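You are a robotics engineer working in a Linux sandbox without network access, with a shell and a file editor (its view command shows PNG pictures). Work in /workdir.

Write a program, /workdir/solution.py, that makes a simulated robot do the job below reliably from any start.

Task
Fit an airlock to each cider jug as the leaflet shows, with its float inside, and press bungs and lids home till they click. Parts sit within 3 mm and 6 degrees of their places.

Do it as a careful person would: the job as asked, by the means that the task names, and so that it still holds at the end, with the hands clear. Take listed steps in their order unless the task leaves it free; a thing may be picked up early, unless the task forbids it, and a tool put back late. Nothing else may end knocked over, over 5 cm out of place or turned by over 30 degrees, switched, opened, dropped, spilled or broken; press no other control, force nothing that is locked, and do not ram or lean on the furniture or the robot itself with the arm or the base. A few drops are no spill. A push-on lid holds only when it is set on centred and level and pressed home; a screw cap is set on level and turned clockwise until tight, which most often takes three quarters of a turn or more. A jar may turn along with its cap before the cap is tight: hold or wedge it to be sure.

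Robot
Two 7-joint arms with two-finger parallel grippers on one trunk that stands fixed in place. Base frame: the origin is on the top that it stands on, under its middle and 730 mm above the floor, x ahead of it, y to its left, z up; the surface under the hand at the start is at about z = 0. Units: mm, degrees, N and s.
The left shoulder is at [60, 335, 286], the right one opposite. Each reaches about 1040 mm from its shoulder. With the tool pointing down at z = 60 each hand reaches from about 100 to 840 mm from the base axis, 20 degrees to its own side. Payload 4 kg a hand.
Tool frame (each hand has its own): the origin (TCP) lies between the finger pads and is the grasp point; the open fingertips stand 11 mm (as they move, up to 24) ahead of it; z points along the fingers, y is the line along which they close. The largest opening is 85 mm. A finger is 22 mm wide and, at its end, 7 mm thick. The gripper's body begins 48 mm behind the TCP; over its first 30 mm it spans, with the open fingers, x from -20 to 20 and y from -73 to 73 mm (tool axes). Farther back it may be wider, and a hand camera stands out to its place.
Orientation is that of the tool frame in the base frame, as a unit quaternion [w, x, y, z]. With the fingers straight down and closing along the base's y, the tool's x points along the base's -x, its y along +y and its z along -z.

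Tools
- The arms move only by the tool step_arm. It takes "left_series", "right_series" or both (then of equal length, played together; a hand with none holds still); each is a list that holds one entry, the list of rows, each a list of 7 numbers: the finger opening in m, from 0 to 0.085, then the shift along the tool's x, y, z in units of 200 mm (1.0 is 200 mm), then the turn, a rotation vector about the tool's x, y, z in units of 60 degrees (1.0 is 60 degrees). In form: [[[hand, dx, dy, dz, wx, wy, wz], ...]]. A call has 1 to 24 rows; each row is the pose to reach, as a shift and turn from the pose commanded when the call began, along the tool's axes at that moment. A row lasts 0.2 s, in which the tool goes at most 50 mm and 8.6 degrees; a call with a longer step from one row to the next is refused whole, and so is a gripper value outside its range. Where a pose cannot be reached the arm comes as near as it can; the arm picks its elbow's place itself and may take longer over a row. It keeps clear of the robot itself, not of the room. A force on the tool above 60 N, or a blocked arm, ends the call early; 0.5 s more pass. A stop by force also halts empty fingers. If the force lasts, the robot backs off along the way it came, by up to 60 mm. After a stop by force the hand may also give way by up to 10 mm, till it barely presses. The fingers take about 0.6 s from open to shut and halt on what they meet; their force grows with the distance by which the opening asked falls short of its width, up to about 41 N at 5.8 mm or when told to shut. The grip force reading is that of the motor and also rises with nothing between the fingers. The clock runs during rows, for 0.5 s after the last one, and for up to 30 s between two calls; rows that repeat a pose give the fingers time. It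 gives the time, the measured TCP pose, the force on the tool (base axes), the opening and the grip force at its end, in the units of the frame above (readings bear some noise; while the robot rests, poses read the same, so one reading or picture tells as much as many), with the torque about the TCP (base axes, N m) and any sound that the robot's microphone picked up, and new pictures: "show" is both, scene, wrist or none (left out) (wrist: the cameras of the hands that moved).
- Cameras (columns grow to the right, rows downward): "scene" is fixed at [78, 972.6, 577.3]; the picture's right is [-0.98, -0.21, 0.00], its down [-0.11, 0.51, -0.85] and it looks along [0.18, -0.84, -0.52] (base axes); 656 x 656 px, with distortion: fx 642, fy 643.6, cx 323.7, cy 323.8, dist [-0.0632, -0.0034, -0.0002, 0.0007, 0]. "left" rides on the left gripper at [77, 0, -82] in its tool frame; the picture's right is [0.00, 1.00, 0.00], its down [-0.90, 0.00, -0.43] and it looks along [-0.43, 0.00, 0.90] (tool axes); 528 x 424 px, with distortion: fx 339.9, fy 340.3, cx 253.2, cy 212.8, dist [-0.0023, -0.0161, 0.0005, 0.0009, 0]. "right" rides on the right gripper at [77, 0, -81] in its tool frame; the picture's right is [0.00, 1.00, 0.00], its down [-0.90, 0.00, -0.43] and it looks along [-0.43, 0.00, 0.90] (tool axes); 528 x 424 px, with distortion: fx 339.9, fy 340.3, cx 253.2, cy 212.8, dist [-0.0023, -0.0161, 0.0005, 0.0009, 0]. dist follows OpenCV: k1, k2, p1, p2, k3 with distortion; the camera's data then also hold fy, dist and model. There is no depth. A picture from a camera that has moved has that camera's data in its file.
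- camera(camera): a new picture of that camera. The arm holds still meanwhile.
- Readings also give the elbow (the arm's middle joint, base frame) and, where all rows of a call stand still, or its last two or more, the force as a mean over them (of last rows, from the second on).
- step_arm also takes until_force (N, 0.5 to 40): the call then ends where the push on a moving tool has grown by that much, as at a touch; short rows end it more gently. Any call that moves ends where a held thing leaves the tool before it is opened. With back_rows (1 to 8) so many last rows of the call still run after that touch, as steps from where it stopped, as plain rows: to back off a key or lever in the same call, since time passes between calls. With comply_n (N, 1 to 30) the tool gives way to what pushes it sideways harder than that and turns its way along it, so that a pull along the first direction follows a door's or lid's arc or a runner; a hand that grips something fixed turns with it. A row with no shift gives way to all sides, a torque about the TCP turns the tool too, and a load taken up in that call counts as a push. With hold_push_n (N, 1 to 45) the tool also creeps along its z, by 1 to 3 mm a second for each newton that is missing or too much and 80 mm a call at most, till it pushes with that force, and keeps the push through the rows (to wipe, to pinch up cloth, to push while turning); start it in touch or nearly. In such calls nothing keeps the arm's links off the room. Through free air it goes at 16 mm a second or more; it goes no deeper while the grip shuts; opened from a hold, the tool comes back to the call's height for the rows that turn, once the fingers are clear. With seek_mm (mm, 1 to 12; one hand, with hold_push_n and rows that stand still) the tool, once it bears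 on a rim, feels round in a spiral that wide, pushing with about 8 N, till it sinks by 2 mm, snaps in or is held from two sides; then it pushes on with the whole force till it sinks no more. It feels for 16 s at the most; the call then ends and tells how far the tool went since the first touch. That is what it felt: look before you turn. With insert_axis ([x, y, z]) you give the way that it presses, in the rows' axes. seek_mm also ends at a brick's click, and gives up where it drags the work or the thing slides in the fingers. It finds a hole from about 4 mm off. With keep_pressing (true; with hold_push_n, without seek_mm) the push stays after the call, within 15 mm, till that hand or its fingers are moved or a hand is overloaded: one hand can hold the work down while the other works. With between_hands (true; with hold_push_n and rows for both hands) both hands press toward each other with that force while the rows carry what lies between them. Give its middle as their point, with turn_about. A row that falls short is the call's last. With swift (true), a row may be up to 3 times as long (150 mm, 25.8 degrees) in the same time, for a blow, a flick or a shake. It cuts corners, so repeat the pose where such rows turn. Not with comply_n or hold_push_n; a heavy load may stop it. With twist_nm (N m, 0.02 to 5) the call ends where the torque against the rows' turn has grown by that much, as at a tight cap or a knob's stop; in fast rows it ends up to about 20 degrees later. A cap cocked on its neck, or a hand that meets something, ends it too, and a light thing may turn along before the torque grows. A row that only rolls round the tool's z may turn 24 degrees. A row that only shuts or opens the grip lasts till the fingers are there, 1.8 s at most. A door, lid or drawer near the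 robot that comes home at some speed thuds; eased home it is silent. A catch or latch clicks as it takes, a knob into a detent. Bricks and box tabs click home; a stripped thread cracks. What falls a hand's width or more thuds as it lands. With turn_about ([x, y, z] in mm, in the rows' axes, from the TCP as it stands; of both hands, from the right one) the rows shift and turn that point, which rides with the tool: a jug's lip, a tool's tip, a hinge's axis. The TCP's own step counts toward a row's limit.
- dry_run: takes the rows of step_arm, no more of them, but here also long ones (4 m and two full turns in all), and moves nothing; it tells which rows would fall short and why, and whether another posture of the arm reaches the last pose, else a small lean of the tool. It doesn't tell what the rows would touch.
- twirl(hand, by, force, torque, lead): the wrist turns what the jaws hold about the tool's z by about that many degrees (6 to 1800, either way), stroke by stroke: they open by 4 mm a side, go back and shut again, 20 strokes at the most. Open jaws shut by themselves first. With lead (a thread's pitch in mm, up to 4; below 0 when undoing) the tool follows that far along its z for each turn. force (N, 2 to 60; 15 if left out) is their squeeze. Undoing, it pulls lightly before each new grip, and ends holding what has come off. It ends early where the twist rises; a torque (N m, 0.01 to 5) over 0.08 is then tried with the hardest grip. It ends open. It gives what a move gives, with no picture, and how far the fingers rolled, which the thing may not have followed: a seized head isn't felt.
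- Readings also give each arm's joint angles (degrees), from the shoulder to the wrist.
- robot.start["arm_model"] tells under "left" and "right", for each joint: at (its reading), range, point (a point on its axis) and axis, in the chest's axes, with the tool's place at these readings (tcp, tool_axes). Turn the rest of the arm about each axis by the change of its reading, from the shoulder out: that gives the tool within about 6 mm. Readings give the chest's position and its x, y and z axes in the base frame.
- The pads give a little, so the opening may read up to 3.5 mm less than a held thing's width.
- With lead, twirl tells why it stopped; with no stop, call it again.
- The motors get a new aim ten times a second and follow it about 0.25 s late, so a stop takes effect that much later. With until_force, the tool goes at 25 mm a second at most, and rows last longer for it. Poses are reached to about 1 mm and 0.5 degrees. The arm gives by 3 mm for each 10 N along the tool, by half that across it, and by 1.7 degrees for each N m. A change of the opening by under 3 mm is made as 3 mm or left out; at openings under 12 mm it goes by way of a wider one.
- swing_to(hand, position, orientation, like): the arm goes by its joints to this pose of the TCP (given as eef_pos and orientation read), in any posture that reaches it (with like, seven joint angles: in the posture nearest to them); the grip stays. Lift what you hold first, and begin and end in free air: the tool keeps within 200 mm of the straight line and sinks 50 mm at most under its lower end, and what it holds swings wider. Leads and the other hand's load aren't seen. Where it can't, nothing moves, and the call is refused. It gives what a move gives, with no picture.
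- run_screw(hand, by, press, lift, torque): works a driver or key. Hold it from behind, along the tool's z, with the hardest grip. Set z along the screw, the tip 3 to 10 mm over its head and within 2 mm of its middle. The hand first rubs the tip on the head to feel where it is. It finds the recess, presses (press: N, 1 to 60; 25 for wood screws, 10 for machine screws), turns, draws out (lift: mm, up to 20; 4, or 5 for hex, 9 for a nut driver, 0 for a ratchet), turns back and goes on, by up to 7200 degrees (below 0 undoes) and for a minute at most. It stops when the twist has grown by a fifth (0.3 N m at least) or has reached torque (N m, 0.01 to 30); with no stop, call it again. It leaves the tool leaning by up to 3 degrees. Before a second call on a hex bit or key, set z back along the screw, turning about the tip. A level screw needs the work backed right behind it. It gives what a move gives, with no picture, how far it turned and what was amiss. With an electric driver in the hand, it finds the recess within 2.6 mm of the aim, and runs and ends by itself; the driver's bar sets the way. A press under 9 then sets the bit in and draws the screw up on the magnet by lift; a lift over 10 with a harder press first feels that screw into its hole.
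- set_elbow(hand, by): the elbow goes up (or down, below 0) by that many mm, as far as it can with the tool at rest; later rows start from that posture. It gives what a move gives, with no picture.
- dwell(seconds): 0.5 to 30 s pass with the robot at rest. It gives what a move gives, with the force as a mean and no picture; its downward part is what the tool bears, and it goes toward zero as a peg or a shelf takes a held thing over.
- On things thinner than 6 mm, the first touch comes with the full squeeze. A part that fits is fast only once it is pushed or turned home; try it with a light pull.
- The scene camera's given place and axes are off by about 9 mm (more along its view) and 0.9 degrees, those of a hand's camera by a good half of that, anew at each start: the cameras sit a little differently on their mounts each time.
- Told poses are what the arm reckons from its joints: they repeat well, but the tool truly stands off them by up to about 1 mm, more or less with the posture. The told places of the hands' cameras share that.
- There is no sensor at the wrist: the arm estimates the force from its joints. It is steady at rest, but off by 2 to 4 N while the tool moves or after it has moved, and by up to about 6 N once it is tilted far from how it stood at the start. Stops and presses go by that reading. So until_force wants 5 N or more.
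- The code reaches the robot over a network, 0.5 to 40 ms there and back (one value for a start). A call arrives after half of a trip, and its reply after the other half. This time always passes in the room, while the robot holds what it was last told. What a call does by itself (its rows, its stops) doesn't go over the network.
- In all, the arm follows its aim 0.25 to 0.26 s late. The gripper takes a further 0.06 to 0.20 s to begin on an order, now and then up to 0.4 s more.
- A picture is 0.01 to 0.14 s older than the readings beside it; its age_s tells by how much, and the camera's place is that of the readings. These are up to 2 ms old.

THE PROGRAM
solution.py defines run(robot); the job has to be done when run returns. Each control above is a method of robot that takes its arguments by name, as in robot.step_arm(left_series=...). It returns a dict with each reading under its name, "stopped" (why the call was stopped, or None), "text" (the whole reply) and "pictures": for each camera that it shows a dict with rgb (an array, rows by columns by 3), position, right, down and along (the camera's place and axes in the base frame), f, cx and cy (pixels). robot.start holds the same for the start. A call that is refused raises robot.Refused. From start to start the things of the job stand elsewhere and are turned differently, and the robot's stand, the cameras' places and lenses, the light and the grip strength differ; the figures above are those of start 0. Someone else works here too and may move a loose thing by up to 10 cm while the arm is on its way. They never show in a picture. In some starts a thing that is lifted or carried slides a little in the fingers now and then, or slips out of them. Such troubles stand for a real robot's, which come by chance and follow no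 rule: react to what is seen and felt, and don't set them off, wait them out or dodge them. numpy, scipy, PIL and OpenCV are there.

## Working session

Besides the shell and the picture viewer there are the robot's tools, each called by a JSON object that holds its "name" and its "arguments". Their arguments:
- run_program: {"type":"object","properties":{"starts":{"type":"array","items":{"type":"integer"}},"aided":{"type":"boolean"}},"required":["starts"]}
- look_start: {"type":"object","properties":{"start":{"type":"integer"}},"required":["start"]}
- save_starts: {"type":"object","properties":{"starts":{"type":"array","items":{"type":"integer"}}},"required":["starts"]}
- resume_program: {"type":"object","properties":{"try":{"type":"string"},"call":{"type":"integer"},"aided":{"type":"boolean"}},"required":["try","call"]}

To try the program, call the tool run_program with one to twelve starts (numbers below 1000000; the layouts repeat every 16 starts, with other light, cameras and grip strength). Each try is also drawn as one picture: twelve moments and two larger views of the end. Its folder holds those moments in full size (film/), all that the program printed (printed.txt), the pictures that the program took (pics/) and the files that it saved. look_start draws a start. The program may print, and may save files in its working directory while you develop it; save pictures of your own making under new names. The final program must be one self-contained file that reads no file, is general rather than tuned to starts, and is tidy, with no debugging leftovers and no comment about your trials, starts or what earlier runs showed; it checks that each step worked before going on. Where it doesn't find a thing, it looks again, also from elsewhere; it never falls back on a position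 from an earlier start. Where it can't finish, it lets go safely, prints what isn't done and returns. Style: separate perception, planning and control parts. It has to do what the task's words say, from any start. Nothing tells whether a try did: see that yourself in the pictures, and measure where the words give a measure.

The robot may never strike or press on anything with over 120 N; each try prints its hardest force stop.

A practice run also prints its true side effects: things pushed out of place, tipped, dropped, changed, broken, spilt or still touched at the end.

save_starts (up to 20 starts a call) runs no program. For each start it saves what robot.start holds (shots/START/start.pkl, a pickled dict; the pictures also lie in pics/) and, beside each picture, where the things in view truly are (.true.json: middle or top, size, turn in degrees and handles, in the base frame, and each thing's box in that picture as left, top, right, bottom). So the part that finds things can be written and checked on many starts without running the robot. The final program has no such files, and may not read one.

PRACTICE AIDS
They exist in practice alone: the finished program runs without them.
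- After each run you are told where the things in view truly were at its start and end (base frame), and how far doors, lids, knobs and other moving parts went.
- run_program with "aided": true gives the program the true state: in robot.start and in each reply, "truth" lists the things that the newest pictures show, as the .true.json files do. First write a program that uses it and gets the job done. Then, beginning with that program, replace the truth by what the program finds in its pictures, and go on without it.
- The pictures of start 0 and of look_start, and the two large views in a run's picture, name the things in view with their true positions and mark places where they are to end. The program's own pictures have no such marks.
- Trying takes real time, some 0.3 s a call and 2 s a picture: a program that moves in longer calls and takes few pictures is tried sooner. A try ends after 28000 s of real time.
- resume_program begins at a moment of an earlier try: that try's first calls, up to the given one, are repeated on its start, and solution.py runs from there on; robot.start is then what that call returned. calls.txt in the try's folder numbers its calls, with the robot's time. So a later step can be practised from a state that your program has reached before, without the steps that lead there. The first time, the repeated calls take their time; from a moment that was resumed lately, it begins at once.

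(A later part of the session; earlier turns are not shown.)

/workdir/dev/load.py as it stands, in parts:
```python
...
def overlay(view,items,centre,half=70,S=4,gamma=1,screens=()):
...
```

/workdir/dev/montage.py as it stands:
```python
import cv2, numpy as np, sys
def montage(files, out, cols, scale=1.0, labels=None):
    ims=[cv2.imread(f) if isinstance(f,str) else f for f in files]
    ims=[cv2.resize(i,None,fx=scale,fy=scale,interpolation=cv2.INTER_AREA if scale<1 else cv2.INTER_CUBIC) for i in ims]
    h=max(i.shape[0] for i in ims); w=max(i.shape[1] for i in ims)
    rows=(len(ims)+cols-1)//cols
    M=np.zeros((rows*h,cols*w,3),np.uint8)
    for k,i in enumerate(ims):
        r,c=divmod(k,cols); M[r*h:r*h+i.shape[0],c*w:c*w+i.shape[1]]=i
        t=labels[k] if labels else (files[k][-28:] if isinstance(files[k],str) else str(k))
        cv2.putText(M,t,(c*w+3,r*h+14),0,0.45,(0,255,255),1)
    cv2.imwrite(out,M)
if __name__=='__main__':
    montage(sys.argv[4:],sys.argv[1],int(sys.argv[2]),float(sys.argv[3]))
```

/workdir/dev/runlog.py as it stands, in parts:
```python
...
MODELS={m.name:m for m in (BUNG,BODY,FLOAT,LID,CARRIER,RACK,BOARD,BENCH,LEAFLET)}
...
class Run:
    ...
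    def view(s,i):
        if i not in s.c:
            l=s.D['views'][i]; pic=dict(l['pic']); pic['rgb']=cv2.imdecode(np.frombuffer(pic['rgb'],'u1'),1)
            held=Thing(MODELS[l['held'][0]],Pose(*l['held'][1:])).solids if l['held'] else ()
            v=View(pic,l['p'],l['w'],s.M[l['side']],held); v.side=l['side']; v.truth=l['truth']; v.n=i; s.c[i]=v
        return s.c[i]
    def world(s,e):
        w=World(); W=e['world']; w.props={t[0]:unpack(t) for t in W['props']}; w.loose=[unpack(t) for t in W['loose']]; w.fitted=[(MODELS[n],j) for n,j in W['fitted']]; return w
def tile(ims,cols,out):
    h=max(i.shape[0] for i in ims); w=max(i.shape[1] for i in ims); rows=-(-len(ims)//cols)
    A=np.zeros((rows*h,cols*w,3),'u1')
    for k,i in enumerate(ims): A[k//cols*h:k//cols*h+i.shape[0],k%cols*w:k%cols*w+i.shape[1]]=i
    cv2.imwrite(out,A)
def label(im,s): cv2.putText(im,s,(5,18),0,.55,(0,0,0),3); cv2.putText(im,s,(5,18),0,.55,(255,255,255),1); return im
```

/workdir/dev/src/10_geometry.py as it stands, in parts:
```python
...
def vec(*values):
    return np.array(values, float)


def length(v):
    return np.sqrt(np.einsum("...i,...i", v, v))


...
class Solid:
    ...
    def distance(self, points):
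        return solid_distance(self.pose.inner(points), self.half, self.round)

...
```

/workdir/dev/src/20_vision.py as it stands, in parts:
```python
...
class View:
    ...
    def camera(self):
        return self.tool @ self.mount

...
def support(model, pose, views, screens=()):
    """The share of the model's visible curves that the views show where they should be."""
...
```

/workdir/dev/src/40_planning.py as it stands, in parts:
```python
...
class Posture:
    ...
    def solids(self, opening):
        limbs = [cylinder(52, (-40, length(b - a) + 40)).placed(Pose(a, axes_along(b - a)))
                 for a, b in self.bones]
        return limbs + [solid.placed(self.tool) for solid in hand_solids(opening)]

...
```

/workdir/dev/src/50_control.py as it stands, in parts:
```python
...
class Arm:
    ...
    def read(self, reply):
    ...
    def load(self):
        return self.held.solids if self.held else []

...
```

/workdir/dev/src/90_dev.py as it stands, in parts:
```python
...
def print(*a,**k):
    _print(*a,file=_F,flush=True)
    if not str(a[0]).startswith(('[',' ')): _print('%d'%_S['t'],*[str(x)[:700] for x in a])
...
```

```bash
cd /workdir && cat dev/src/60_task.py dev/src/90_dev.py; cat dev/runlog.py dev/sub.py
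```

```text
# ======================================================================================
# The task
# ======================================================================================

SEARCH_SPOTS = [vec(x, y, 0) for y in range(-500, 751, 250) for x in (200, 450)]
MOST_STEPS = 30
MOST_SETBACKS = 10


def search(worker, is_found, near):
    """Look over the table spot by spot, the nearest first, till what is missing is found."""
    for spot in sorted(SEARCH_SPOTS, key=lambda spot: length((spot - near)[:2])):
        if is_found():
            break
        worker.look_around(spot)
    return is_found()


def advance(worker, shape, last_seen):
    """Take the next step towards giving each jug a part of this shape. False if there is none."""
    world = worker.world
    unclear = [part for part in world.loose_parts(shape) if not part.inspected
               and (part.pose.z[2] < 0.98 or part.score < SURE_SUPPORT)]
    if worker.holder:
        worker.deliver(worker.holder)
    elif worker.unpressed:
        worker.press_home(*worker.unpressed[0])
    elif unclear:
        worker.look_around(unclear[0].middle, close=True)
    elif world.loose_parts(shape):
        worker.fetch(shape)
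    else:
        return search(worker, lambda: bool(world.loose_parts(shape)), last_seen)
    return True


def recover(worker, shape, place):
    """After a setback: find out what the hands hold, and what is now at its place."""
    world = worker.world
    for arm in worker.arms.values():
        arm.play()
        if arm.held and arm.grip_force < 6:
            arm.let_go()
    if place is not None:
        for jug in world.open_jugs(shape):
            near = length((world.seated(shape, jug).pose.p - place)[:2]) < 50
            if near and not worker.holder and worker.is_seated(shape, jug):
                worker.note_fitted(shape, jug)
                return
        worker.look_around(place)


def fit_all(worker, shape):
    """One step of the leaflet: a part of this shape for each jug. True if that was done."""
    world, trouble, setbacks = worker.world, None, 0
    last_seen = world.props["carrier"].pose.p
    for _ in range(MOST_STEPS):
        if not world.open_jugs(shape) and not worker.unpressed:
            return True
        try:
            if trouble:
                place, trouble = trouble.place, None
                recover(worker, shape, place)
            elif not advance(worker, shape, last_seen):
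                print(f"No further {shape.name} was found.")
                return False
        except Setback as setback:
            print(f"Setback: {setback}.")
            trouble, setbacks = setback, setbacks + 1
            last_seen = last_seen if setback.place is None else setback.place
            if setbacks > MOST_SETBACKS:
                return False
    return False


def stand_clear(worker):
    """Lay down what a hand still holds, and take both arms out of the way."""
    for arm in sorted(worker.arms.values(), key=lambda arm: arm.held is None):
        try:
            if arm.held:
                worker.set_down(arm)
            worker.park(arm)
        except Setback as setback:
            print(f"The {arm.side} arm stays where it is: {setback}.")


def report(worker):
    missing = [f"{len(worker.world.open_jugs(shape))} x {shape.name}" for shape in ORDER
               if worker.world.open_jugs(shape)]
    missing += [f"the click of a {shape.name}" for shape, _ in worker.unpressed]
    print(f"Not done: {', '.join(missing)}." if missing else "All three airlocks are fitted.")


def run(robot):
    worker = Worker(robot)
    world = worker.world
    try:
        worker.survey()
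        if search(worker, lambda: world.is_known, vec(350, 200, 0)):
            for shape in ORDER:
                if not fit_all(worker, shape):
                    break
    except Setback as setback:
        print(f"Setback: {setback}.")
    stand_clear(worker)
    report(worker)
# ---------------- dev tail (never in the final file) ----------------
import pickle as _pk, time as _tm, traceback as _tb
np.set_printoptions(precision=1, suppress=True, linewidth=220)
_NAMES={'bung':'bored bung','body':'airlock body','float':'airlock float','lid':'airlock lid','carrier':'cider carrier'}
_S=dict(t=0,truth=[],calls=0,views=[],events=[],cpu=0)
_F=open('log.txt','w'); _print=print
def print(*a,**k):
    _print(*a,file=_F,flush=True)
    if not str(a[0]).startswith(('[',' ')): _print('%d'%_S['t'],*[str(x)[:700] for x in a])
def _log(*a): print('[%5.1f #%d v%d]'%(_S['t'],_S['calls'],len(_S['views'])-1),*a)
def _true(name,p,axis=None):
    T=[t for t in _S['truth'] if t['name']==_NAMES[name]]
    if not T: return ''
    t=min(T,key=lambda t:length(p-vec(*t['centre']))); d=p-vec(*t['centre'])
    return 'err %s tilt %s'%(d,t['tilt']) if length(d)<25 else 'true? %s t%s'%(t['centre'],t['tilt'])
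def _desc(t): return 'None' if t is None else '%s %s t%.1f s%.2f %s'%(t.model.name,t.middle,angle_between(t.pose.z,Z),t.score,_true(t.model.name,t.middle))
def _wrap(owner,name,after=None,before=None):
    g=globals(); f=g[name] if owner is None else getattr(owner,name)
    def w(*a,**k):
        if before: before(*a,**k)
        r=f(*a,**k)
        if after: after(r,*a,**k)
        return r
    if owner is None: g[name]=w
    else: setattr(owner,name,w)
def _read(r,arm,reply):
    _S['t']=reply['time']; _S['calls']+=reply is not arm.robot.start; _S['arm']=arm
    if reply.get('truth'): _S['truth']=reply['truth']
    if reply.get('pictures') and reply is not arm.robot.start: _S['pic']=reply['pictures'].get(arm.side)
    if reply.get('heard'): _log('   heard',reply['heard'],'f',arm.force)
    if reply.get('stopped'): _log('   stopped',reply['stopped'][:(52 if 'as much as was asked' in reply['stopped'] else 400)],arm.tool.p,'f',arm.force,'w',arm.opening,arm.grip_force)
_wrap(Arm,'read',_read)
def _look(v,arm):
    pic=dict(_S['pic']); pic['rgb']=cv2.imencode('.png',np.asarray(pic['rgb']))[1].tobytes()
    v.n=len(_S['views'])
    _S['views'].append(dict(pic=pic,p=arm.tool.p,w=arm.opening,side=arm.side,truth=_S['truth'],t=_S['t'],held=arm.held and (arm.held.model.name,arm.held.pose.p,arm.held.pose.R)))
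_wrap(Arm,'look',_look)
def _swing(r,arm,goal):
    if length(arm.posture.elbow-goal.elbow)>25: _log('   POSTURE',goal.joints,arm.posture.joints)
_wrap(Arm,'swing',_swing)
def _pack(t): return t and (t.model.name,t.pose.p,t.pose.R,t.score)
def _state(w): return dict(props=[_pack(t) for t in w.props.values()],loose=[_pack(t) for t in w.loose],fitted=[(s.name,j) for s,j in w.fitted])
def _ev(kind,views,**k): _S['events'].append(dict(kind=kind,views=[v.n for v in views],world=_state(_S['worker'].world),**k))
def _upd(r,w,views,*a):
    _log('update props',{n:(t.pose.p[:2].round().tolist(),round(t.score,2)) for n,t in w.props.items()})
    print('     ',' | '.join('%s %s t%d %.2f'%(t.model.name,t.middle.round().astype(int),angle_between(t.pose.z,Z),t.score) for t in w.loose))
_wrap(World,'update',_upd,lambda w,views,*a:_ev('update',views,xy=a[:2]))
_refit0=refit
def refit(part,views,slack,screens,limit=5.0):
    r=_refit0(part,views,slack,screens,limit)
    seen=r or best_fit(part.model,[part.pose],views,slack,6,pivot=part.model.middle,screens=screens)
    if r or seen.score>0.1: _log('   refit','' if r else 'FAIL',_desc(seen),'moved',seen.middle-part.middle,'col %.2f'%colour_share(seen,views,screens))
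    _ev('refit',views,part=_pack(part),slack=slack,seen=_pack(seen),ok=bool(r)); return r
def _inhand(r,held,views):
    if r is None: _log('   inhand FAIL')
    else:
        tool=views[-1].tool; t=Thing(r.model,tool@r.pose)
        _log('   inhand s%.2f'%r.score,'d',r.middle-held.middle,'turn %.1f'%angle_between(r.pose.z,held.pose.z),'tilt %.1f'%angle_between(t.pose.z,Z),_true(r.model.name,t.middle),'w',views[-1].opening,_S['arm'].grip_force)
    _ev('inhand',views,part=_pack(held),seen=_pack(r))
_wrap(None,'find_in_hand',_inhand)
_wrap(World,'find_seat',lambda r,w,sh,jug,views:_log('   seat',r,'vs nominal',r is not None and r-w.seated(sh,jug).pose.p))
def _errand(e,E):
    if e: p=E.pick(e.side,e.part,e.grasp); _log('ERRAND',e.part.model.name,e.part.middle,'t%d'%angle_between(e.part.pose.z,Z),e.side,'jug',e.jug,'cost %.2f lean %d tilt %d open+%d'%(e.cost,round(e.grasp.lean),angle_between(p.tool.z,-Z),p.opening-e.grasp.width),p.posture.joints.round())
_wrap(Errands,'first',_errand)
for _n in ('hand_over','set_down'): _wrap(Worker,_n,None,lambda *a,_n=_n:_log(_n.upper()))
_wrap(Worker,'look_around',None,lambda w,place,close=False:_log('LOOK AROUND',place,close))
_bf0=best_fit
def best_fit(model,*a,**k):
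    r=_bf0(model,*a,**k)
    if model is TUBE: _log('   tube %.2f'%r.score)
    return r
_wrap(Worker,'lower',lambda r,w,arm,release,seat:_log('   lowered: foot',(arm.tool@arm.held.pose).p-seat,'f',arm.force,arm.posture.joints.round()))
_wrap(Arm,'press',lambda r,arm,top:_log('   pressed',arm.side,r,'top',top.p))
def _verdict(robot):
    T=_S['truth']
    if not T: return
    c=[t for t in T if t['name']=='cider carrier'][0]; C=Pose(vec(*c['centre'][:2],0),rotation(c['yaw']*Z)); ok=True; s=''
    for j in JUGS:
        for n,z in (('bung',152),('body',178),('float',191),('lid',220)):
            p=C.outer(vec(j,0,z)); t=min((t for t in T if t['name']==_NAMES[n]),key=lambda t:length(p-vec(*t['centre'])),default=None)
            d=vec(*t['centre'])-p if t else vec(99,99,99); good=t and length(d[:2])<2.6 and abs(d[2])<0.6 and t['tilt']<5; ok&=bool(good)
            s+=' %s%s:%.0f/%.0f/t%s'%('' if good else '!!',n[:2],length(d[:2]),d[2],t and t['tilt'])
    print('VERDICT','OK' if ok else 'BAD '+' '.join(x for x in s.split() if '!!' in x)); print(' ',s)
_run0=run
_wrap(None,'fit_all',None,lambda w,sh: sh is LID and w.arms['left'].robot.camera(camera='scene'))
_W0=Worker.__init__
def _init(self,robot): _W0(self,robot); _S['worker']=self
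Worker.__init__=_init
def run(robot):
    try: _run0(robot)
    except Exception: _tb.print_exc(); print(_tb.format_exc())
    finally:
        try: _verdict(robot)
        except Exception: print(_tb.format_exc())
        w=_S['worker']; _log('END cpu %.0f'%_tm.process_time())
        _pk.dump(dict(views=_S['views'],events=_S['events'],mounts={s:(a.mount.p,a.mount.R) for s,a in w.arms.items()}),open('log.pkl','wb'))
exec(open('/workdir/dev/load.py').read())
MODELS={m.name:m for m in (BUNG,BODY,FLOAT,LID,CARRIER,RACK,BOARD,BENCH,LEAFLET)}
def unpack(t): return t and Thing(MODELS[t[0]],Pose(t[1],t[2]),t[3])
class Run:
    def __init__(s,n):
        s.dir=sorted(glob.glob('/workdir/runs/%03d_*'%int(n)))[0] if '_' not in str(n) else '/workdir/runs/'+n
        s.D=pickle.load(open(s.dir+'/log.pkl','rb')); s.events=s.D['events']; s.M={k:Pose(*v) for k,v in s.D['mounts'].items()}; s.c={}
    def view(s,i):
        if i not in s.c:
            l=s.D['views'][i]; pic=dict(l['pic']); pic['rgb']=cv2.imdecode(np.frombuffer(pic['rgb'],'u1'),1)
            held=Thing(MODELS[l['held'][0]],Pose(*l['held'][1:])).solids if l['held'] else ()
            v=View(pic,l['p'],l['w'],s.M[l['side']],held); v.side=l['side']; v.truth=l['truth']; v.n=i; s.c[i]=v
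        return s.c[i]
    def world(s,e):
        w=World(); W=e['world']; w.props={t[0]:unpack(t) for t in W['props']}; w.loose=[unpack(t) for t in W['loose']]; w.fitted=[(MODELS[n],j) for n,j in W['fitted']]; return w
def tile(ims,cols,out):
    h=max(i.shape[0] for i in ims); w=max(i.shape[1] for i in ims); rows=-(-len(ims)//cols)
    A=np.zeros((rows*h,cols*w,3),'u1')
    for k,i in enumerate(ims): A[k//cols*h:k//cols*h+i.shape[0],k%cols*w:k%cols*w+i.shape[1]]=i
    cv2.imwrite(out,A)
def label(im,s): cv2.putText(im,s,(5,18),0,.55,(0,0,0),3); cv2.putText(im,s,(5,18),0,.55,(255,255,255),1); return im
def sub(f,a,b,n=1):
    f='/workdir/dev/src/'+[x for x in __import__('os').listdir('/workdir/dev/src') if x.startswith(str(f))][0]
    s=open(f).read(); assert s.count(a)>=1,(f,a); assert n==0 or s.count(a)==1,('ambiguous',a); open(f,'w').write(s.replace(a,b))
def between(f,a,b,new):
    f='/workdir/dev/src/'+[x for x in __import__('os').listdir('/workdir/dev/src') if x.startswith(str(f))][0]
    s=open(f).read(); assert s.count(a)==1,(f,a); i=s.index(a); j=s.index(b,i) if b else len(s); open(f,'w').write(s[:i]+new+s[j:])
```

```bash
cd /workdir && head -70 runs/014_start63/log.txt | cut -c1-260
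```

```text
[114.1 #36 v13] update props {'carrier': ([279.0, 257.0], 0.73), 'rack': ([271.0, 525.0], 0.56), 'board': ([270.0, -45.0], 0.76), 'bench': ([451.0, 600.0], 0.68), 'leaflet': ([417.0, 214.0], 0.66)}
      bung [211  10  22] t0 0.70 | bung [ 223 -152   17] t64 0.68 | bung [231 -50  22] t0 0.66 | body [439 563  17] t90 0.79 | body [291 525  58] t0 0.68 | body [336 575  58] t0 0.54 | float [388 593  18] t0 0.73 | float [211 525  27] t0 0.61 | float [210 580 
[114.1 #36 v13] LOOK AROUND [ 223.2 -152.3   17.2] True
[165.4 #45 v17] update props {'carrier': ([279.0, 257.0], 0.73), 'rack': ([271.0, 525.0], 0.56), 'board': ([270.0, -45.0], 0.76), 'bench': ([451.0, 600.0], 0.68), 'leaflet': ([417.0, 214.0], 0.66)}
      bung [ 223 -153   17] t64 0.64 | bung [210  10  22] t0 0.60 | bung [231 -51  22] t0 0.59 | body [439 563  17] t90 0.79 | body [291 525  58] t0 0.68 | body [336 575  58] t0 0.54 | float [388 593  18] t0 0.73 | float [211 525  27] t0 0.61 | float [210 580 
[165.4 #45 v17] ERRAND bung [231.2 -50.5  22.5] t0 left jug 0 cost 0.15 lean 0 tilt 0 open+18 [  66.   37.    0.  111.   -0.   32. -126.]
[183.0 #48 v18]    refit  bung [231.  -50.8  22.6] t0.0 s0.51 err [ 0.  -0.8 -0.4] tilt 0 moved [-0.1 -0.3  0.1] col 0.80
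[192.2 #53 v19]    inhand s0.60 d [-0.1 -0.1 -0. ] turn 0.1 tilt 0.4 err [-0.8 -0.6  0.4] tilt 0 w 35.5 12.8
[200.6 #59 v21]    inhand s0.59 d [ 0.1 -0.  -0.1] turn 0.1 tilt 0.2 err [ 0.2 -0.4  0. ] tilt 0 w 35.5 12.9
[200.6 #59 v21]    seat [279.  256.7 137.3] vs nominal [-0.2 -0.  -0.7]
[208.8 #63 v21]    stopped stopped in row 12 (left hand): the force on the tool [279.  256.4 177.2] f [-1.7  0.3  1. ] w 38.4 22.2
[208.8 #63 v21]    lowered: foot [ 0.1 -0.3  1.7] f [-1.7  0.3  1. ] [  24.    1.    6.  134.   -0.   46. -142.]
[217.1 #69 v23]    refit  bung [278.6 256.4 153.9] t0.2 s0.51 err [ 0.6 -0.6  0.9] tilt 0 moved [-0.6 -0.3  2.4] col 0.87
[225.3 #74 v23]    stopped stopped in row 8 (left hand): the force on the tool  [280.  256.2 190.4] f [-0.9  0.2  1.6] w 0.0 27.1
[232.1 #80 v23]    heard snap f [-7.2  5.5 34.7]
[234.2 #81 v23]    pressed left True top [279.2 256.7 189.4]
[234.2 #81 v23] ERRAND bung [210.4  10.2  22.5] t0 left jug 100 cost 0.28 lean 0 tilt 0 open+18 [ 65.  32.   0. 123.   0.  25. -80.]
[243.9 #85 v24]    refit  bung [209.7   9.5  22.6] t0.0 s0.56 err [-0.3 -0.5 -0.4] tilt 0 moved [-0.7 -0.7  0.1] col 0.79
[253.1 #90 v25]    inhand s0.55 d [ 0.2 -0.  -0. ] turn 0.1 tilt 0.4 err [-0.4 -0.5  1. ] tilt 0 w 35.3 10.4
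[264.2 #97 v27]    inhand s0.49 d [1.1 0.  0.1] turn 0.1 tilt 0.3 err [-0.3  0.1  2. ] tilt 0 w 35.3 10.1
[264.2 #97 v27]    seat [272.1 356.5 137.5] vs nominal [-0.   0.  -0.5]
[272.3 #101 v27]    stopped stopped in row 11 (left hand): the force on the tool [272.4 356.2 179.7] f [-0.6  3.   2.5] w 37.7 24.0
[278.2 #106 v27]    stopped stopped in row 3 (left hand): the force on the tool  [275.6 355.5 192.1] f [-0.9  1.3  1.1] w 37.7 23.3
[284.1 #110 v27]    stopped stopped in row 12 (left hand): the force on the tool [272.4 356.3 179.9] f [-0.8  0.3  2.2] w 37.7 23.4
[290.6 #115 v27]    stopped stopped in row 5 (left hand): the force on the tool  [272.3 357.7 188.9] f [-1.1  0.5 -0.2] w 37.7 23.9
[295.0 #119 v27]    stopped stopped in row 4 (left hand): the force on the tool  [273.6 354.  192.3] f [-2.1  0.7  0.6] w 37.7 23.6
[299.2 #123 v27]    stopped stopped in row 3 (left hand): the force on the tool  [275.6 358.7 192.4] f [-1.9 -0.2  2.4] w 37.7 23.2
[303.8 #127 v27]    stopped stopped in row 6 (left hand): the force on the tool  [271.1 355.5 188.7] f [-0.1  0.7  2.6] w 37.7 23.2
[308.7 #131 v27]    stopped stopped in row 6 (left hand): the force on the tool  [271.4 357.2 187.5] f [-0.6 -0.4  0.8] w 37.7 23.4
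[313.1 #135 v27]    stopped stopped in row 3 (left hand): the force on the tool  [276.3 353.4 192.7] f [-0.6  0.9  1.1] w 37.7 23.6
[317.2 #139 v27]    stopped stopped in row 3 (left hand): the force on the tool  [278.  356.1 192.4] f [-0.7 -0.5  1.5] w 37.7 23.3
[323.1 #143 v27]    stopped stopped in row 12 (left hand): the force on the tool [270.4 356.3 179.9] f [2.3 1.2 0.6] w 37.7 23.4
[329.2 #148 v27]    stopped stopped in row 3 (left hand): the force on the tool  [273.3 360.4 192.7] f [-1.1 -0.6  1.3] w 37.7 23.4
[333.4 #152 v27]    stopped stopped in row 3 (left hand): the force on the tool  [273.1 350.9 192.4] f [0.  0.  1.2] w 37.7 23.2
Setback: the bung didn't go in.
[340.4 #160 v29]    inhand s0.53 d [-0.1 -0.   0.1] turn 0.3 tilt 0.1 err [-0.5  0.6  1.9] tilt 0 w 37.7 23.3
[340.4 #160 v29]    seat None vs nominal False
[347.4 #164 v31]    seat [266.8 356.5 137.6] vs nominal [-5.3  0.  -0.4]
[352.7 #168 v32]    inhand s0.54 d [-0.   0.   0.1] turn 0.1 tilt 0.4 err [-0.4 -0.2  1.9] tilt 0 w 37.7 23.7
[359.6 #172 v32]    stopped stopped in row 12 (left hand): the force on the tool [267.3 356.3 179.8] f [-1.1  0.2  2.9] w 37.7 23.4
[365.7 #177 v32]    stopped stopped in row 4 (left hand): the force on the tool  [269.4 355.7 190.9] f [-0.9 -0.3  2. ] w 37.7 23.2
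[371.6 #181 v32]    stopped stopped in row 12 (left hand): the force on the tool [266.9 356.7 179.7] f [0.6 0.6 0.8] w 37.7 23.5
[372.8 #182 v32]    lowered: foot [-0.7  0.6  3.5] f [ 1.6  2.5 10.3] [  -6.   -3.    1.  137.    0.   46. -146.]
[381.7 #188 v34]    refit FAIL bung [268.  356.3 151.8] t1.0 s0.37 err [ 2.  -0.7 -1.2] tilt 0 moved [-4.1 -0.2  0.3] col 0.85
Setback: the bung isn't in its seat.
[388.5 #194 v36]    refit FAIL bung [267.7 356.1 152.4] t0.7 s0.40 err [ 1.7 -0.9 -0.6] tilt 0 moved [-4.4 -0.3  0.9] col 0.85
[388.5 #194 v36] LOOK AROUND [272.1 356.5 138. ] False
[406.2 #203 v40] update props {'carrier': ([279.0, 257.0], 0.73), 'rack': ([271.0, 525.0], 0.56), 'board': ([270.0, -45.0], 0.76), 'bench': ([451.0, 600.0], 0.68), 'leaflet': ([417.0, 214.0], 0.66)}
      bung [ 223 -153   17] t64 0.64 | body [440 563  17] t90 0.75 | body [291 525  58] t0 0.62 | body [336 575  58] t0 0.46 | float [210 525  27] t0 0.67 | float [211 580  27] t0 0.61 | float [388 593  18] t0 0.59 | lid [ 349 -205    6] t0 0.81 | lid [268  28
[406.2 #203 v40] ERRAND bung [ 222.9 -152.5   17.1] t64 left jug -100 cost 1.12 lean 45 tilt 19 open+18 [75. 59.  0. 65.  6. 75. 14.]
[424.4 #209 v41]    refit  bung [ 222.7 -152.3   17.2] t63.0 s0.57 err [ 0.7 -0.3  0.2] tilt 63 moved [-0.1  0.2  0. ] col 0.80
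[433.6 #214 v42]    inhand s0.52 d [-0.2 -0.  -0.1] turn 0.0 tilt 62.8 err [0.6 0.3 1.3] tilt 63 w 35.3 10.2
[446.1 #220 v44]    inhand s0.50 d [ 0.2  0.  -0.2] turn 0.1 tilt 0.3 err [1.1 0.3 0.6] tilt 1 w 35.3 10.2
[446.1 #220 v44]    seat [285.6 158.4 137.6] vs nominal [-0.6  1.4 -0.4]
[454.3 #224 v44]    lowered: foot [-0.1 -0.4  2. ] f [-0.8  0.9  8.2] [-10.  24.  -4. 126. -40.  64. 151.]
[464.9 #231 v46]    refit  bung [285.5 157.8 153.2] t0.3 s0.54 err [ 0.5 -0.2  0.2] tilt 0 moved [-0.7  0.9  1.7] col 0.87
[471.2 #235 v46]    stopped stopped in row 9 (left hand): the force on the tool  [286.4 156.  190.5] f [-1.1  0.3  2.4] w 0.0 30.1
[476.9 #240 v46]    heard snap f [-5.   3.4 24.6]
[479.0 #241 v46]    pressed left True top [286.2 157.  189.4]
[479.0 #241 v46] LOOK AROUND [200. 250.   0.] False
[492.0 #250 v50] update props {'carrier': ([279.0, 257.0], 0.73), 'rack': ([271.0, 525.0], 0.56), 'board': ([270.0, -45.0], 0.76), 'bench': ([451.0, 600.0], 0.68), 'leaflet': ([417.0, 214.0], 0.66)}
      body [440 563  17] t90 0.75 | body [291 525  58] t0 0.62 | body [336 575  58] t0 0.46 | float [210 525  27] t0 0.67 | float [211 580  27] t0 0.61 | float [388 593  18] t0 0.59 | lid [ 349 -205    6] t0 0.81 | lid [349 -66  15] t0 0.71 | lid [269  27  15]
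[492.0 #250 v50] LOOK AROUND [200. 500.   0.] False
[515.2 #261 v54] update props {'carrier': ([279.0, 257.0], 0.73), 'rack': ([271.0, 525.0], 0.56), 'board': ([270.0, -45.0], 0.76), 'bench': ([451.0, 600.0], 0.68), 'leaflet': ([417.0, 214.0], 0.66)}
      body [291 525  58] t0 0.63 | body [336 575  58] t0 0.56 | body [440 563  17] t89 0.56 | float [210 580  27] t0 0.66 | float [388 593  18] t0 0.66 | float [210 525  27] t0 0.63 | lid [ 349 -205    6] t0 0.81 | lid [349 -66  15] t0 0.71 | lid [269  27  15]
[515.2 #261 v54] LOOK AROUND [450. 250.   0.] False
[539.9 #272 v58] update props {'carrier': ([279.0, 257.0], 0.73), 'rack': ([271.0, 525.0], 0.56), 'board': ([270.0, -45.0], 0.76), 'bench': ([451.0, 600.0], 0.68), 'leaflet': ([417.0, 214.0], 0.66)}
      body [291 525  58] t0 0.63 | body [336 575  58] t0 0.56 | body [440 563  17] t89 0.56 | float [210 580  27] t0 0.66 | float [388 593  18] t0 0.66 | float [210 525  27] t0 0.63 | lid [ 350 -206    6] t0 0.71 | lid [350 -66  15] t0 0.71 | lid [269  27  15]
[539.9 #272 v58] LOOK AROUND [450. 500.   0.] False
[559.4 #282 v62] update props {'carrier': ([279.0, 257.0], 0.73), 'rack': ([271.0, 525.0], 0.56), 'board': ([270.0, -45.0], 0.76), 'bench': ([451.0, 600.0], 0.68), 'leaflet': ([417.0, 214.0], 0.66)}
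```

```bash
cd /workdir && cat dev/t26.py dev/t37.py dev/load.py
```

```text
exec(open('/workdir/dev/runlog.py').read())
r=Run(sys.argv[1]); ims=[]
for a in sys.argv[2:]:
    e=[e for e in r.events if e['kind'] in('refit',) and int(a) in e['views']][-1]
    v=r.view(int(a)); s=unpack(e['seen']); c=s.pose.outer(s.model.height*Z); half=int(32*340/length(c-v.camera.p))
    S=max(1,round(250/half))
    ims.append(label(overlay(v,[],c,half=half,S=S),'v%d'%v.n))
    ims.append(label(overlay(v,[(s.model,s.pose)],c,half=half,S=S),'%.2f'%s.score))
tile(ims[::2]+ims[1::2],len(ims)//2,'/tmp/a.png')
exec(open('/workdir/dev/runlog.py').read())
ims=[]
for a in sys.argv[1:]:
    r,i=a.split(':'); R=Run(r); i=int(i); e=[e for e in R.events if e['kind']=='inhand' and i in e['views']][0]
    held,seen=unpack(e['part']),unpack(e['seen']); v=R.view(i).from_the_hand(); m=held.model
    pads=(fingertip(v.opening)-8)*Z
    kept=best_fit(m,[held.pose],[v],(1.5,.2,.2,.3,.5,.3),4,pivot=held.pose.inner(pads))
    c=held.pose.outer(vec(0,0,m.height-min(m.height/2,25)))
    ims+=[label(overlay(v,[],c,half=75,S=2,gamma=.7),a),label(overlay(v,[(m,kept.pose)],c,half=75,S=2,gamma=.7),'kept %.2f'%kept.score),label(overlay(v,[(m,seen.pose)] if seen else [],c,half=75,S=2,gamma=.7),'seen %.2f'%(seen.score if seen else 0))]
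tile(ims,3,'/tmp/a.png')
import glob,pickle,sys,time
for _f in sorted(glob.glob('/workdir/dev/src/[0-8]*.py')): exec(compile(open(_f).read(),_f,'exec'))
sys.path.insert(0,'/workdir/dev')
from montage import montage
np.set_printoptions(precision=2,suppress=True,linewidth=200)
SETS=sorted(glob.glob('/workdir/runs/00[78]*/log.pkl'),key=lambda f:f.split('start')[1])
def mkview(l,mount=CAMERA_MOUNT):
    v=View(l['pic'],l['p'],l['w'],mount); v.side=l.get('side'); v.tag=l['tag']; return v
def overlay(view,items,centre,half=70,S=4,gamma=1,screens=()):
    u=view.project(np.asarray(centre,float)); x0,y0=int(u[0])-half,int(u[1])-half
    M=np.array([[S,0,-S*x0+S/2-.5],[0,S,-S*y0+S/2-.5]],float)
    im=cv2.warpAffine(view.rgb[...,::-1],M,(2*half*S,2*half*S),flags=cv2.INTER_CUBIC)
    if gamma!=1: im=(255*(im/255.)**gamma).astype('u1')
    for model,pose in items:
        c=visible_curves(model,pose,view,screens)
        for p,k in zip(view.project(c.points),c.look):
            q=M@[*p,1]; cv2.circle(im,(int(q[0]*16),int(q[1]*16)),18,{0:(0,255,0),1:(255,0,255),-1:(255,255,0)}[int(k)],-1,cv2.LINE_AA,4)
    return im
import os
def loadset(f):
    D=pickle.load(open(f,'rb')); cf=f.replace('log.pkl','mount.pkl')
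    if not os.path.exists(cf):
        M={s:calibrate([mkview(l) for l in D['log'] if l['side']==s and l['tag']=='survey']) for s in ('left','right')}
        pickle.dump({s:(m.p,m.R) for s,m in M.items()},open(cf,'wb'))
    M={s:Pose(*x) for s,x in pickle.load(open(cf,'rb')).items()}
    return [mkview(l,M[l['side']]) for l in D['log']],D['truth']
NAMES={'bung':'bored bung','body':'airlock body','float':'airlock float','lid':'airlock lid'}
def composite(V,pose,w,h,res,how='median'):
    ims=[]
    xs=(np.arange(int(w/res))+.5)*res-w/2; ys=(np.arange(int(h/res))+.5)*res-h/2
    P=pose.outer(np.stack([*np.meshgrid(xs,-ys),np.zeros((len(ys),len(xs)))],-1))
    for v in V:
        ok=v.shows(P); 
        if ok.mean()<.02: continue
        u=v.project(P).astype('f4'); im=cv2.remap(v.rgb,u[...,0],u[...,1],cv2.INTER_CUBIC).astype('f4'); im[~ok]=np.nan; ims.append(im)
    import warnings; warnings.simplefilter('ignore')
    im=np.nan_to_num((np.nanmedian if how=='median' else np.nanmean)(ims,0)).astype('u1')[...,::-1].copy()
    return im
def ticks(im,w,h,res,step=10):
    for x in np.arange(-np.floor(w/2/step)*step,w/2,step):
        u=int((x+w/2)/res); L=3 if x%50 else 8; cv2.line(im,(u,im.shape[0]//2-L),(u,im.shape[0]//2+L),(0,255,0),1)
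    for y in np.arange(-np.floor(h/2/step)*step,h/2,step):
        v=int((y+h/2)/res); L=3 if y%50 else 8; cv2.line(im,(im.shape[1]//2-L,v),(im.shape[1]//2+L,v),(0,255,0),1)
    return im
def tpose(T,name,z=0):
    t=[t for t in T if t['name']==name][0]; return Pose(vec(*t['centre'][:2],z),rotation(t['yaw']*Z))
```

```bash
cd /workdir && grep -v "^\[.*   \(refit\|inhand\|seat\|stopped\|heard\|lowered\|pressed\)" runs/014_start56/log.txt | head -40 | cut -c1-330; python - <<'E'
import json,glob
T=json.load(open(glob.glob('/workdir/shots/8/pics/*scene.true.json')[0]))
T=T if isinstance(T,list) else T.get('things',T)
for t in T: print(t['name'],t.get('centre'),t.get('tilt'),t.get('yaw'))
E
```

```text
[112.1 #36 v13] update props {'carrier': ([277.0, 257.0], 0.73), 'rack': ([321.0, 526.0], 0.57), 'board': ([320.0, -44.0], 0.77), 'bench': ([497.0, 601.0], 0.65), 'leaflet': ([520.0, 305.0], 0.71)}
      bung [189 -63  17] t62 0.72 | bung [260  10  22] t0 0.67 | bung [295 -44  22] t0 0.66 | body [439 539  45] t0 0.65 | body [385 476  58] t0 0.54 | body [423 624  45] t0 0.33 | float [260 581  27] t0 0.60 | float [260 526  27] t0 0.60 | float [260 471  27] t0 0.59 | lid [ 329 -106   15] t0 0.81 | lid [334  39  15] t0 0.81 | 
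[112.1 #36 v13] LOOK AROUND [188.8 -62.7  17. ] True
[164.9 #45 v17] update props {'carrier': ([277.0, 257.0], 0.73), 'rack': ([321.0, 526.0], 0.57), 'board': ([320.0, -44.0], 0.77), 'bench': ([497.0, 601.0], 0.65), 'leaflet': ([520.0, 305.0], 0.71)}
      bung [189 -63  17] t63 0.63 | bung [260  10  22] t0 0.57 | bung [295 -45  22] t0 0.57 | body [439 539  45] t0 0.65 | body [385 476  58] t0 0.54 | body [423 624  45] t0 0.33 | float [260 581  27] t0 0.60 | float [260 526  27] t0 0.60 | float [260 471  27] t0 0.59 | lid [335  39  15] t0 0.75 | lid [ 329 -106   15] t0 0.70 | 
[164.9 #45 v17] ERRAND bung [295.1 -44.7  22.5] t0 left jug 0 cost 0.17 lean 0 tilt 0 open+18 [  58.   39.    0.  107.   -0.   35. -133.]
[243.0 #82 v23] ERRAND bung [260.1  10.2  22.5] t0 left jug 100 cost 0.19 lean 0 tilt 0 open+18 [ 58.  34.   0. 119.  -0.  27. -58.]
[311.0 #119 v29] ERRAND bung [188.7 -63.1  17.1] t63 right jug -100 cost 1.25 lean 75 tilt 13 open+18 [ 60.  35.   0. 124. -11.  34. 131.]
[388.5 #162 v35] LOOK AROUND [423.3 624.2  45. ] True
[388.5 #162 v35] ERRAND body [385.4 475.7  58. ] t0 left jug 100 cost 0.21 lean 0 tilt 0 open+18 [-24.  25.   0. 120.  -0.  35.  54.]
[439.0 #190 v41] ERRAND body [439.2 539.5  45. ] t0 left jug 0 cost 0.23 lean 0 tilt 0 open+18 [-29.  33.   0. 107.  -0.  40.  -1.]
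[479.7 #214 v47] LOOK AROUND [200. 250.   0.] False
[493.2 #223 v51] update props {'carrier': ([277.0, 257.0], 0.73), 'rack': ([321.0, 526.0], 0.57), 'board': ([320.0, -44.0], 0.77), 'bench': ([497.0, 601.0], 0.65), 'leaflet': ([520.0, 305.0], 0.71)}
      float [260 581  27] t0 0.60 | float [260 526  27] t0 0.60 | float [260 471  27] t0 0.59 | lid [335  39  15] t0 0.75 | lid [ 329 -106   15] t0 0.70 | lid [406 -82  15] t0 0.69
[493.2 #223 v51] LOOK AROUND [450. 250.   0.] False
[511.4 #232 v55] update props {'carrier': ([277.0, 257.0], 0.73), 'rack': ([321.0, 526.0], 0.57), 'board': ([320.0, -44.0], 0.77), 'bench': ([497.0, 601.0], 0.65), 'leaflet': ([520.0, 305.0], 0.71)}
      float [260 581  27] t0 0.60 | float [260 526  27] t0 0.60 | float [260 471  27] t0 0.59 | lid [335  39  15] t0 0.75 | lid [406 -81  15] t0 0.72 | lid [ 329 -106   15] t0 0.70
[511.4 #232 v55] LOOK AROUND [200. 500.   0.] False
[530.3 #241 v59] update props {'carrier': ([277.0, 257.0], 0.73), 'rack': ([321.0, 526.0], 0.57), 'board': ([320.0, -44.0], 0.77), 'bench': ([497.0, 601.0], 0.65), 'leaflet': ([520.0, 305.0], 0.71)}
      float [260 525  27] t0 0.66 | float [260 470  27] t0 0.65 | float [260 580  27] t0 0.62 | lid [335  39  15] t0 0.75 | lid [406 -81  15] t0 0.72 | lid [ 329 -106   15] t0 0.70
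[530.3 #241 v59] LOOK AROUND [200.   0.   0.] False
[552.7 #252 v63] update props {'carrier': ([277.0, 257.0], 0.73), 'rack': ([321.0, 526.0], 0.57), 'board': ([320.0, -44.0], 0.77), 'bench': ([497.0, 601.0], 0.65), 'leaflet': ([520.0, 305.0], 0.71)}
      float [260 525  27] t0 0.66 | float [260 470  27] t0 0.65 | float [260 580  27] t0 0.62 | lid [406 -81  15] t0 0.75 | lid [ 329 -106   15] t0 0.74 | lid [334  39  15] t0 0.71
[552.7 #252 v63] LOOK AROUND [450. 500.   0.] False
[577.1 #261 v67] update props {'carrier': ([277.0, 257.0], 0.73), 'rack': ([321.0, 526.0], 0.57), 'board': ([320.0, -44.0], 0.77), 'bench': ([497.0, 601.0], 0.65), 'leaflet': ([520.0, 305.0], 0.71)}
      body [424 623  45] t0 0.36 | float [260 580  27] t0 0.62 | float [260 471  27] t0 0.55 | float [260 525  27] t0 0.47 | lid [406 -81  15] t0 0.75 | lid [ 329 -106   15] t0 0.74 | lid [334  39  15] t0 0.71
[577.1 #261 v67] LOOK AROUND [423.9 622.8  45. ] True
[577.1 #261 v67] LOOK AROUND [200. 250.   0.] False
[594.6 #270 v71] update props {'carrier': ([277.0, 257.0], 0.73), 'rack': ([321.0, 526.0], 0.57), 'board': ([320.0, -44.0], 0.77), 'bench': ([497.0, 601.0], 0.65), 'leaflet': ([520.0, 305.0], 0.71)}
      float [260 580  27] t0 0.62 | float [260 471  27] t0 0.55 | float [260 525  27] t0 0.47 | lid [406 -81  15] t0 0.75 | lid [ 329 -106   15] t0 0.74 | lid [334  39  15] t0 0.71
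[594.6 #270 v71] LOOK AROUND [450. 250.   0.] False
[611.9 #278 v75] update props {'carrier': ([277.0, 257.0], 0.73), 'rack': ([321.0, 526.0], 0.57), 'board': ([320.0, -44.0], 0.77), 'bench': ([497.0, 601.0], 0.65), 'leaflet': ([520.0, 305.0], 0.71)}
      float [260 580  27] t0 0.62 | float [260 471  27] t0 0.55 | float [260 525  27] t0 0.47 | lid [ 329 -106   15] t0 0.74 | lid [334  39  15] t0 0.71 | lid [406 -82  15] t0 0.70
[611.9 #278 v75] LOOK AROUND [200. 500.   0.] False
[632.2 #287 v79] update props {'carrier': ([277.0, 257.0], 0.73), 'rack': ([321.0, 526.0], 0.57), 'board': ([320.0, -44.0], 0.77), 'bench': ([497.0, 601.0], 0.65), 'leaflet': ([520.0, 305.0], 0.71)}
      float [260 525  27] t0 0.67 | float [260 470  27] t0 0.66 | float [260 580  27] t0 0.62 | lid [ 329 -106   15] t0 0.74 | lid [334  39  15] t0 0.71 | lid [406 -82  15] t0 0.70
[632.2 #287 v79] LOOK AROUND [200.   0.   0.] False
[654.7 #298 v83] update props {'carrier': ([277.0, 257.0], 0.73), 'rack': ([321.0, 526.0], 0.57), 'board': ([320.0, -44.0], 0.77), 'bench': ([497.0, 601.0], 0.65), 'leaflet': ([520.0, 305.0], 0.71)}
      float [260 525  27] t0 0.67 | float [260 470  27] t0 0.66 | float [260 580  27] t0 0.62 | lid [ 329 -106   15] t0 0.79 | lid [334  39  15] t0 0.74 | lid [406 -81  15] t0 0.74
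[654.7 #298 v83] LOOK AROUND [450. 500.   0.] False
cider carrier [276.0, 256.0, 76.0] 0 -92.0
airlock body [424.0, 623.0, 45.0] 0 5.0
airlock float [260.0, 580.0, 27.0] 0 -90.0
airlock body [439.0, 539.0, 45.0] 0 -35.0
airlock float [260.0, 525.0, 27.0] 0 -90.0
airlock body [385.0, 475.0, 58.0] 0 -90.0
airlock float [260.0, 470.0, 27.0] 0 -90.0
bored bung [260.0, 10.0, 23.0] 0 -90.0
airlock lid [334.0, 38.0, 15.0] 0 67.0
bored bung [295.0, -45.0, 23.0] 0 -90.0
airlock lid [406.0, -82.0, 15.0] 0 175.0
bored bung [188.0, -64.0, 17.0] 63 65.0
airlock lid [329.0, -107.0, 15.0] 0 -113.0
airlock board [320.0, 525.0, 23.0] 0 -90.0
airlock leaflet [618.0, 305.0, 133.0] 0 -90.0
bung board [320.0, -45.0, 5.0] 0 -90.0
```

```bash
cd /workdir && export OMP_NUM_THREADS=1 OPENBLAS_NUM_THREADS=1; cat > dev/t40.py <<'E'
exec(open('/workdir/dev/runlog.py').read())
# run, name, x y z (middle), views...
R=Run(sys.argv[1]); m=MODELS[sys.argv[2]]; p=vec(*map(float,sys.argv[3:6])); ims=[]
e=[e for e in R.events if e['kind']=='update'][1]; W=R.world(e)
part=min((t for ev in R.events for t in R.world(ev).loose if t.model is m),key=lambda t:length(t.middle-p))
for i in map(int,sys.argv[6:]):
    v=R.view(i); half=int(60*340/length(p-v.camera.p)); S=max(1,round(150/half))
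    sc=[s for s in W.solids() if s.distance(p)>5]
    ims.append(label(overlay(v,[],p,half=half,S=S),'v%d'%i)); ims.append(label(overlay(v,[(m,part.pose)],p,half=half,S=S,screens=sc),'%.2f'%support(m,part.pose,[v],sc)))
tile(ims[::2]+ims[1::2],len(ims)//2,'/tmp/a.png')
E
python dev/t40.py 014_start56 body 424 623 45 64 65 66 67
```

```text
(no output)
```

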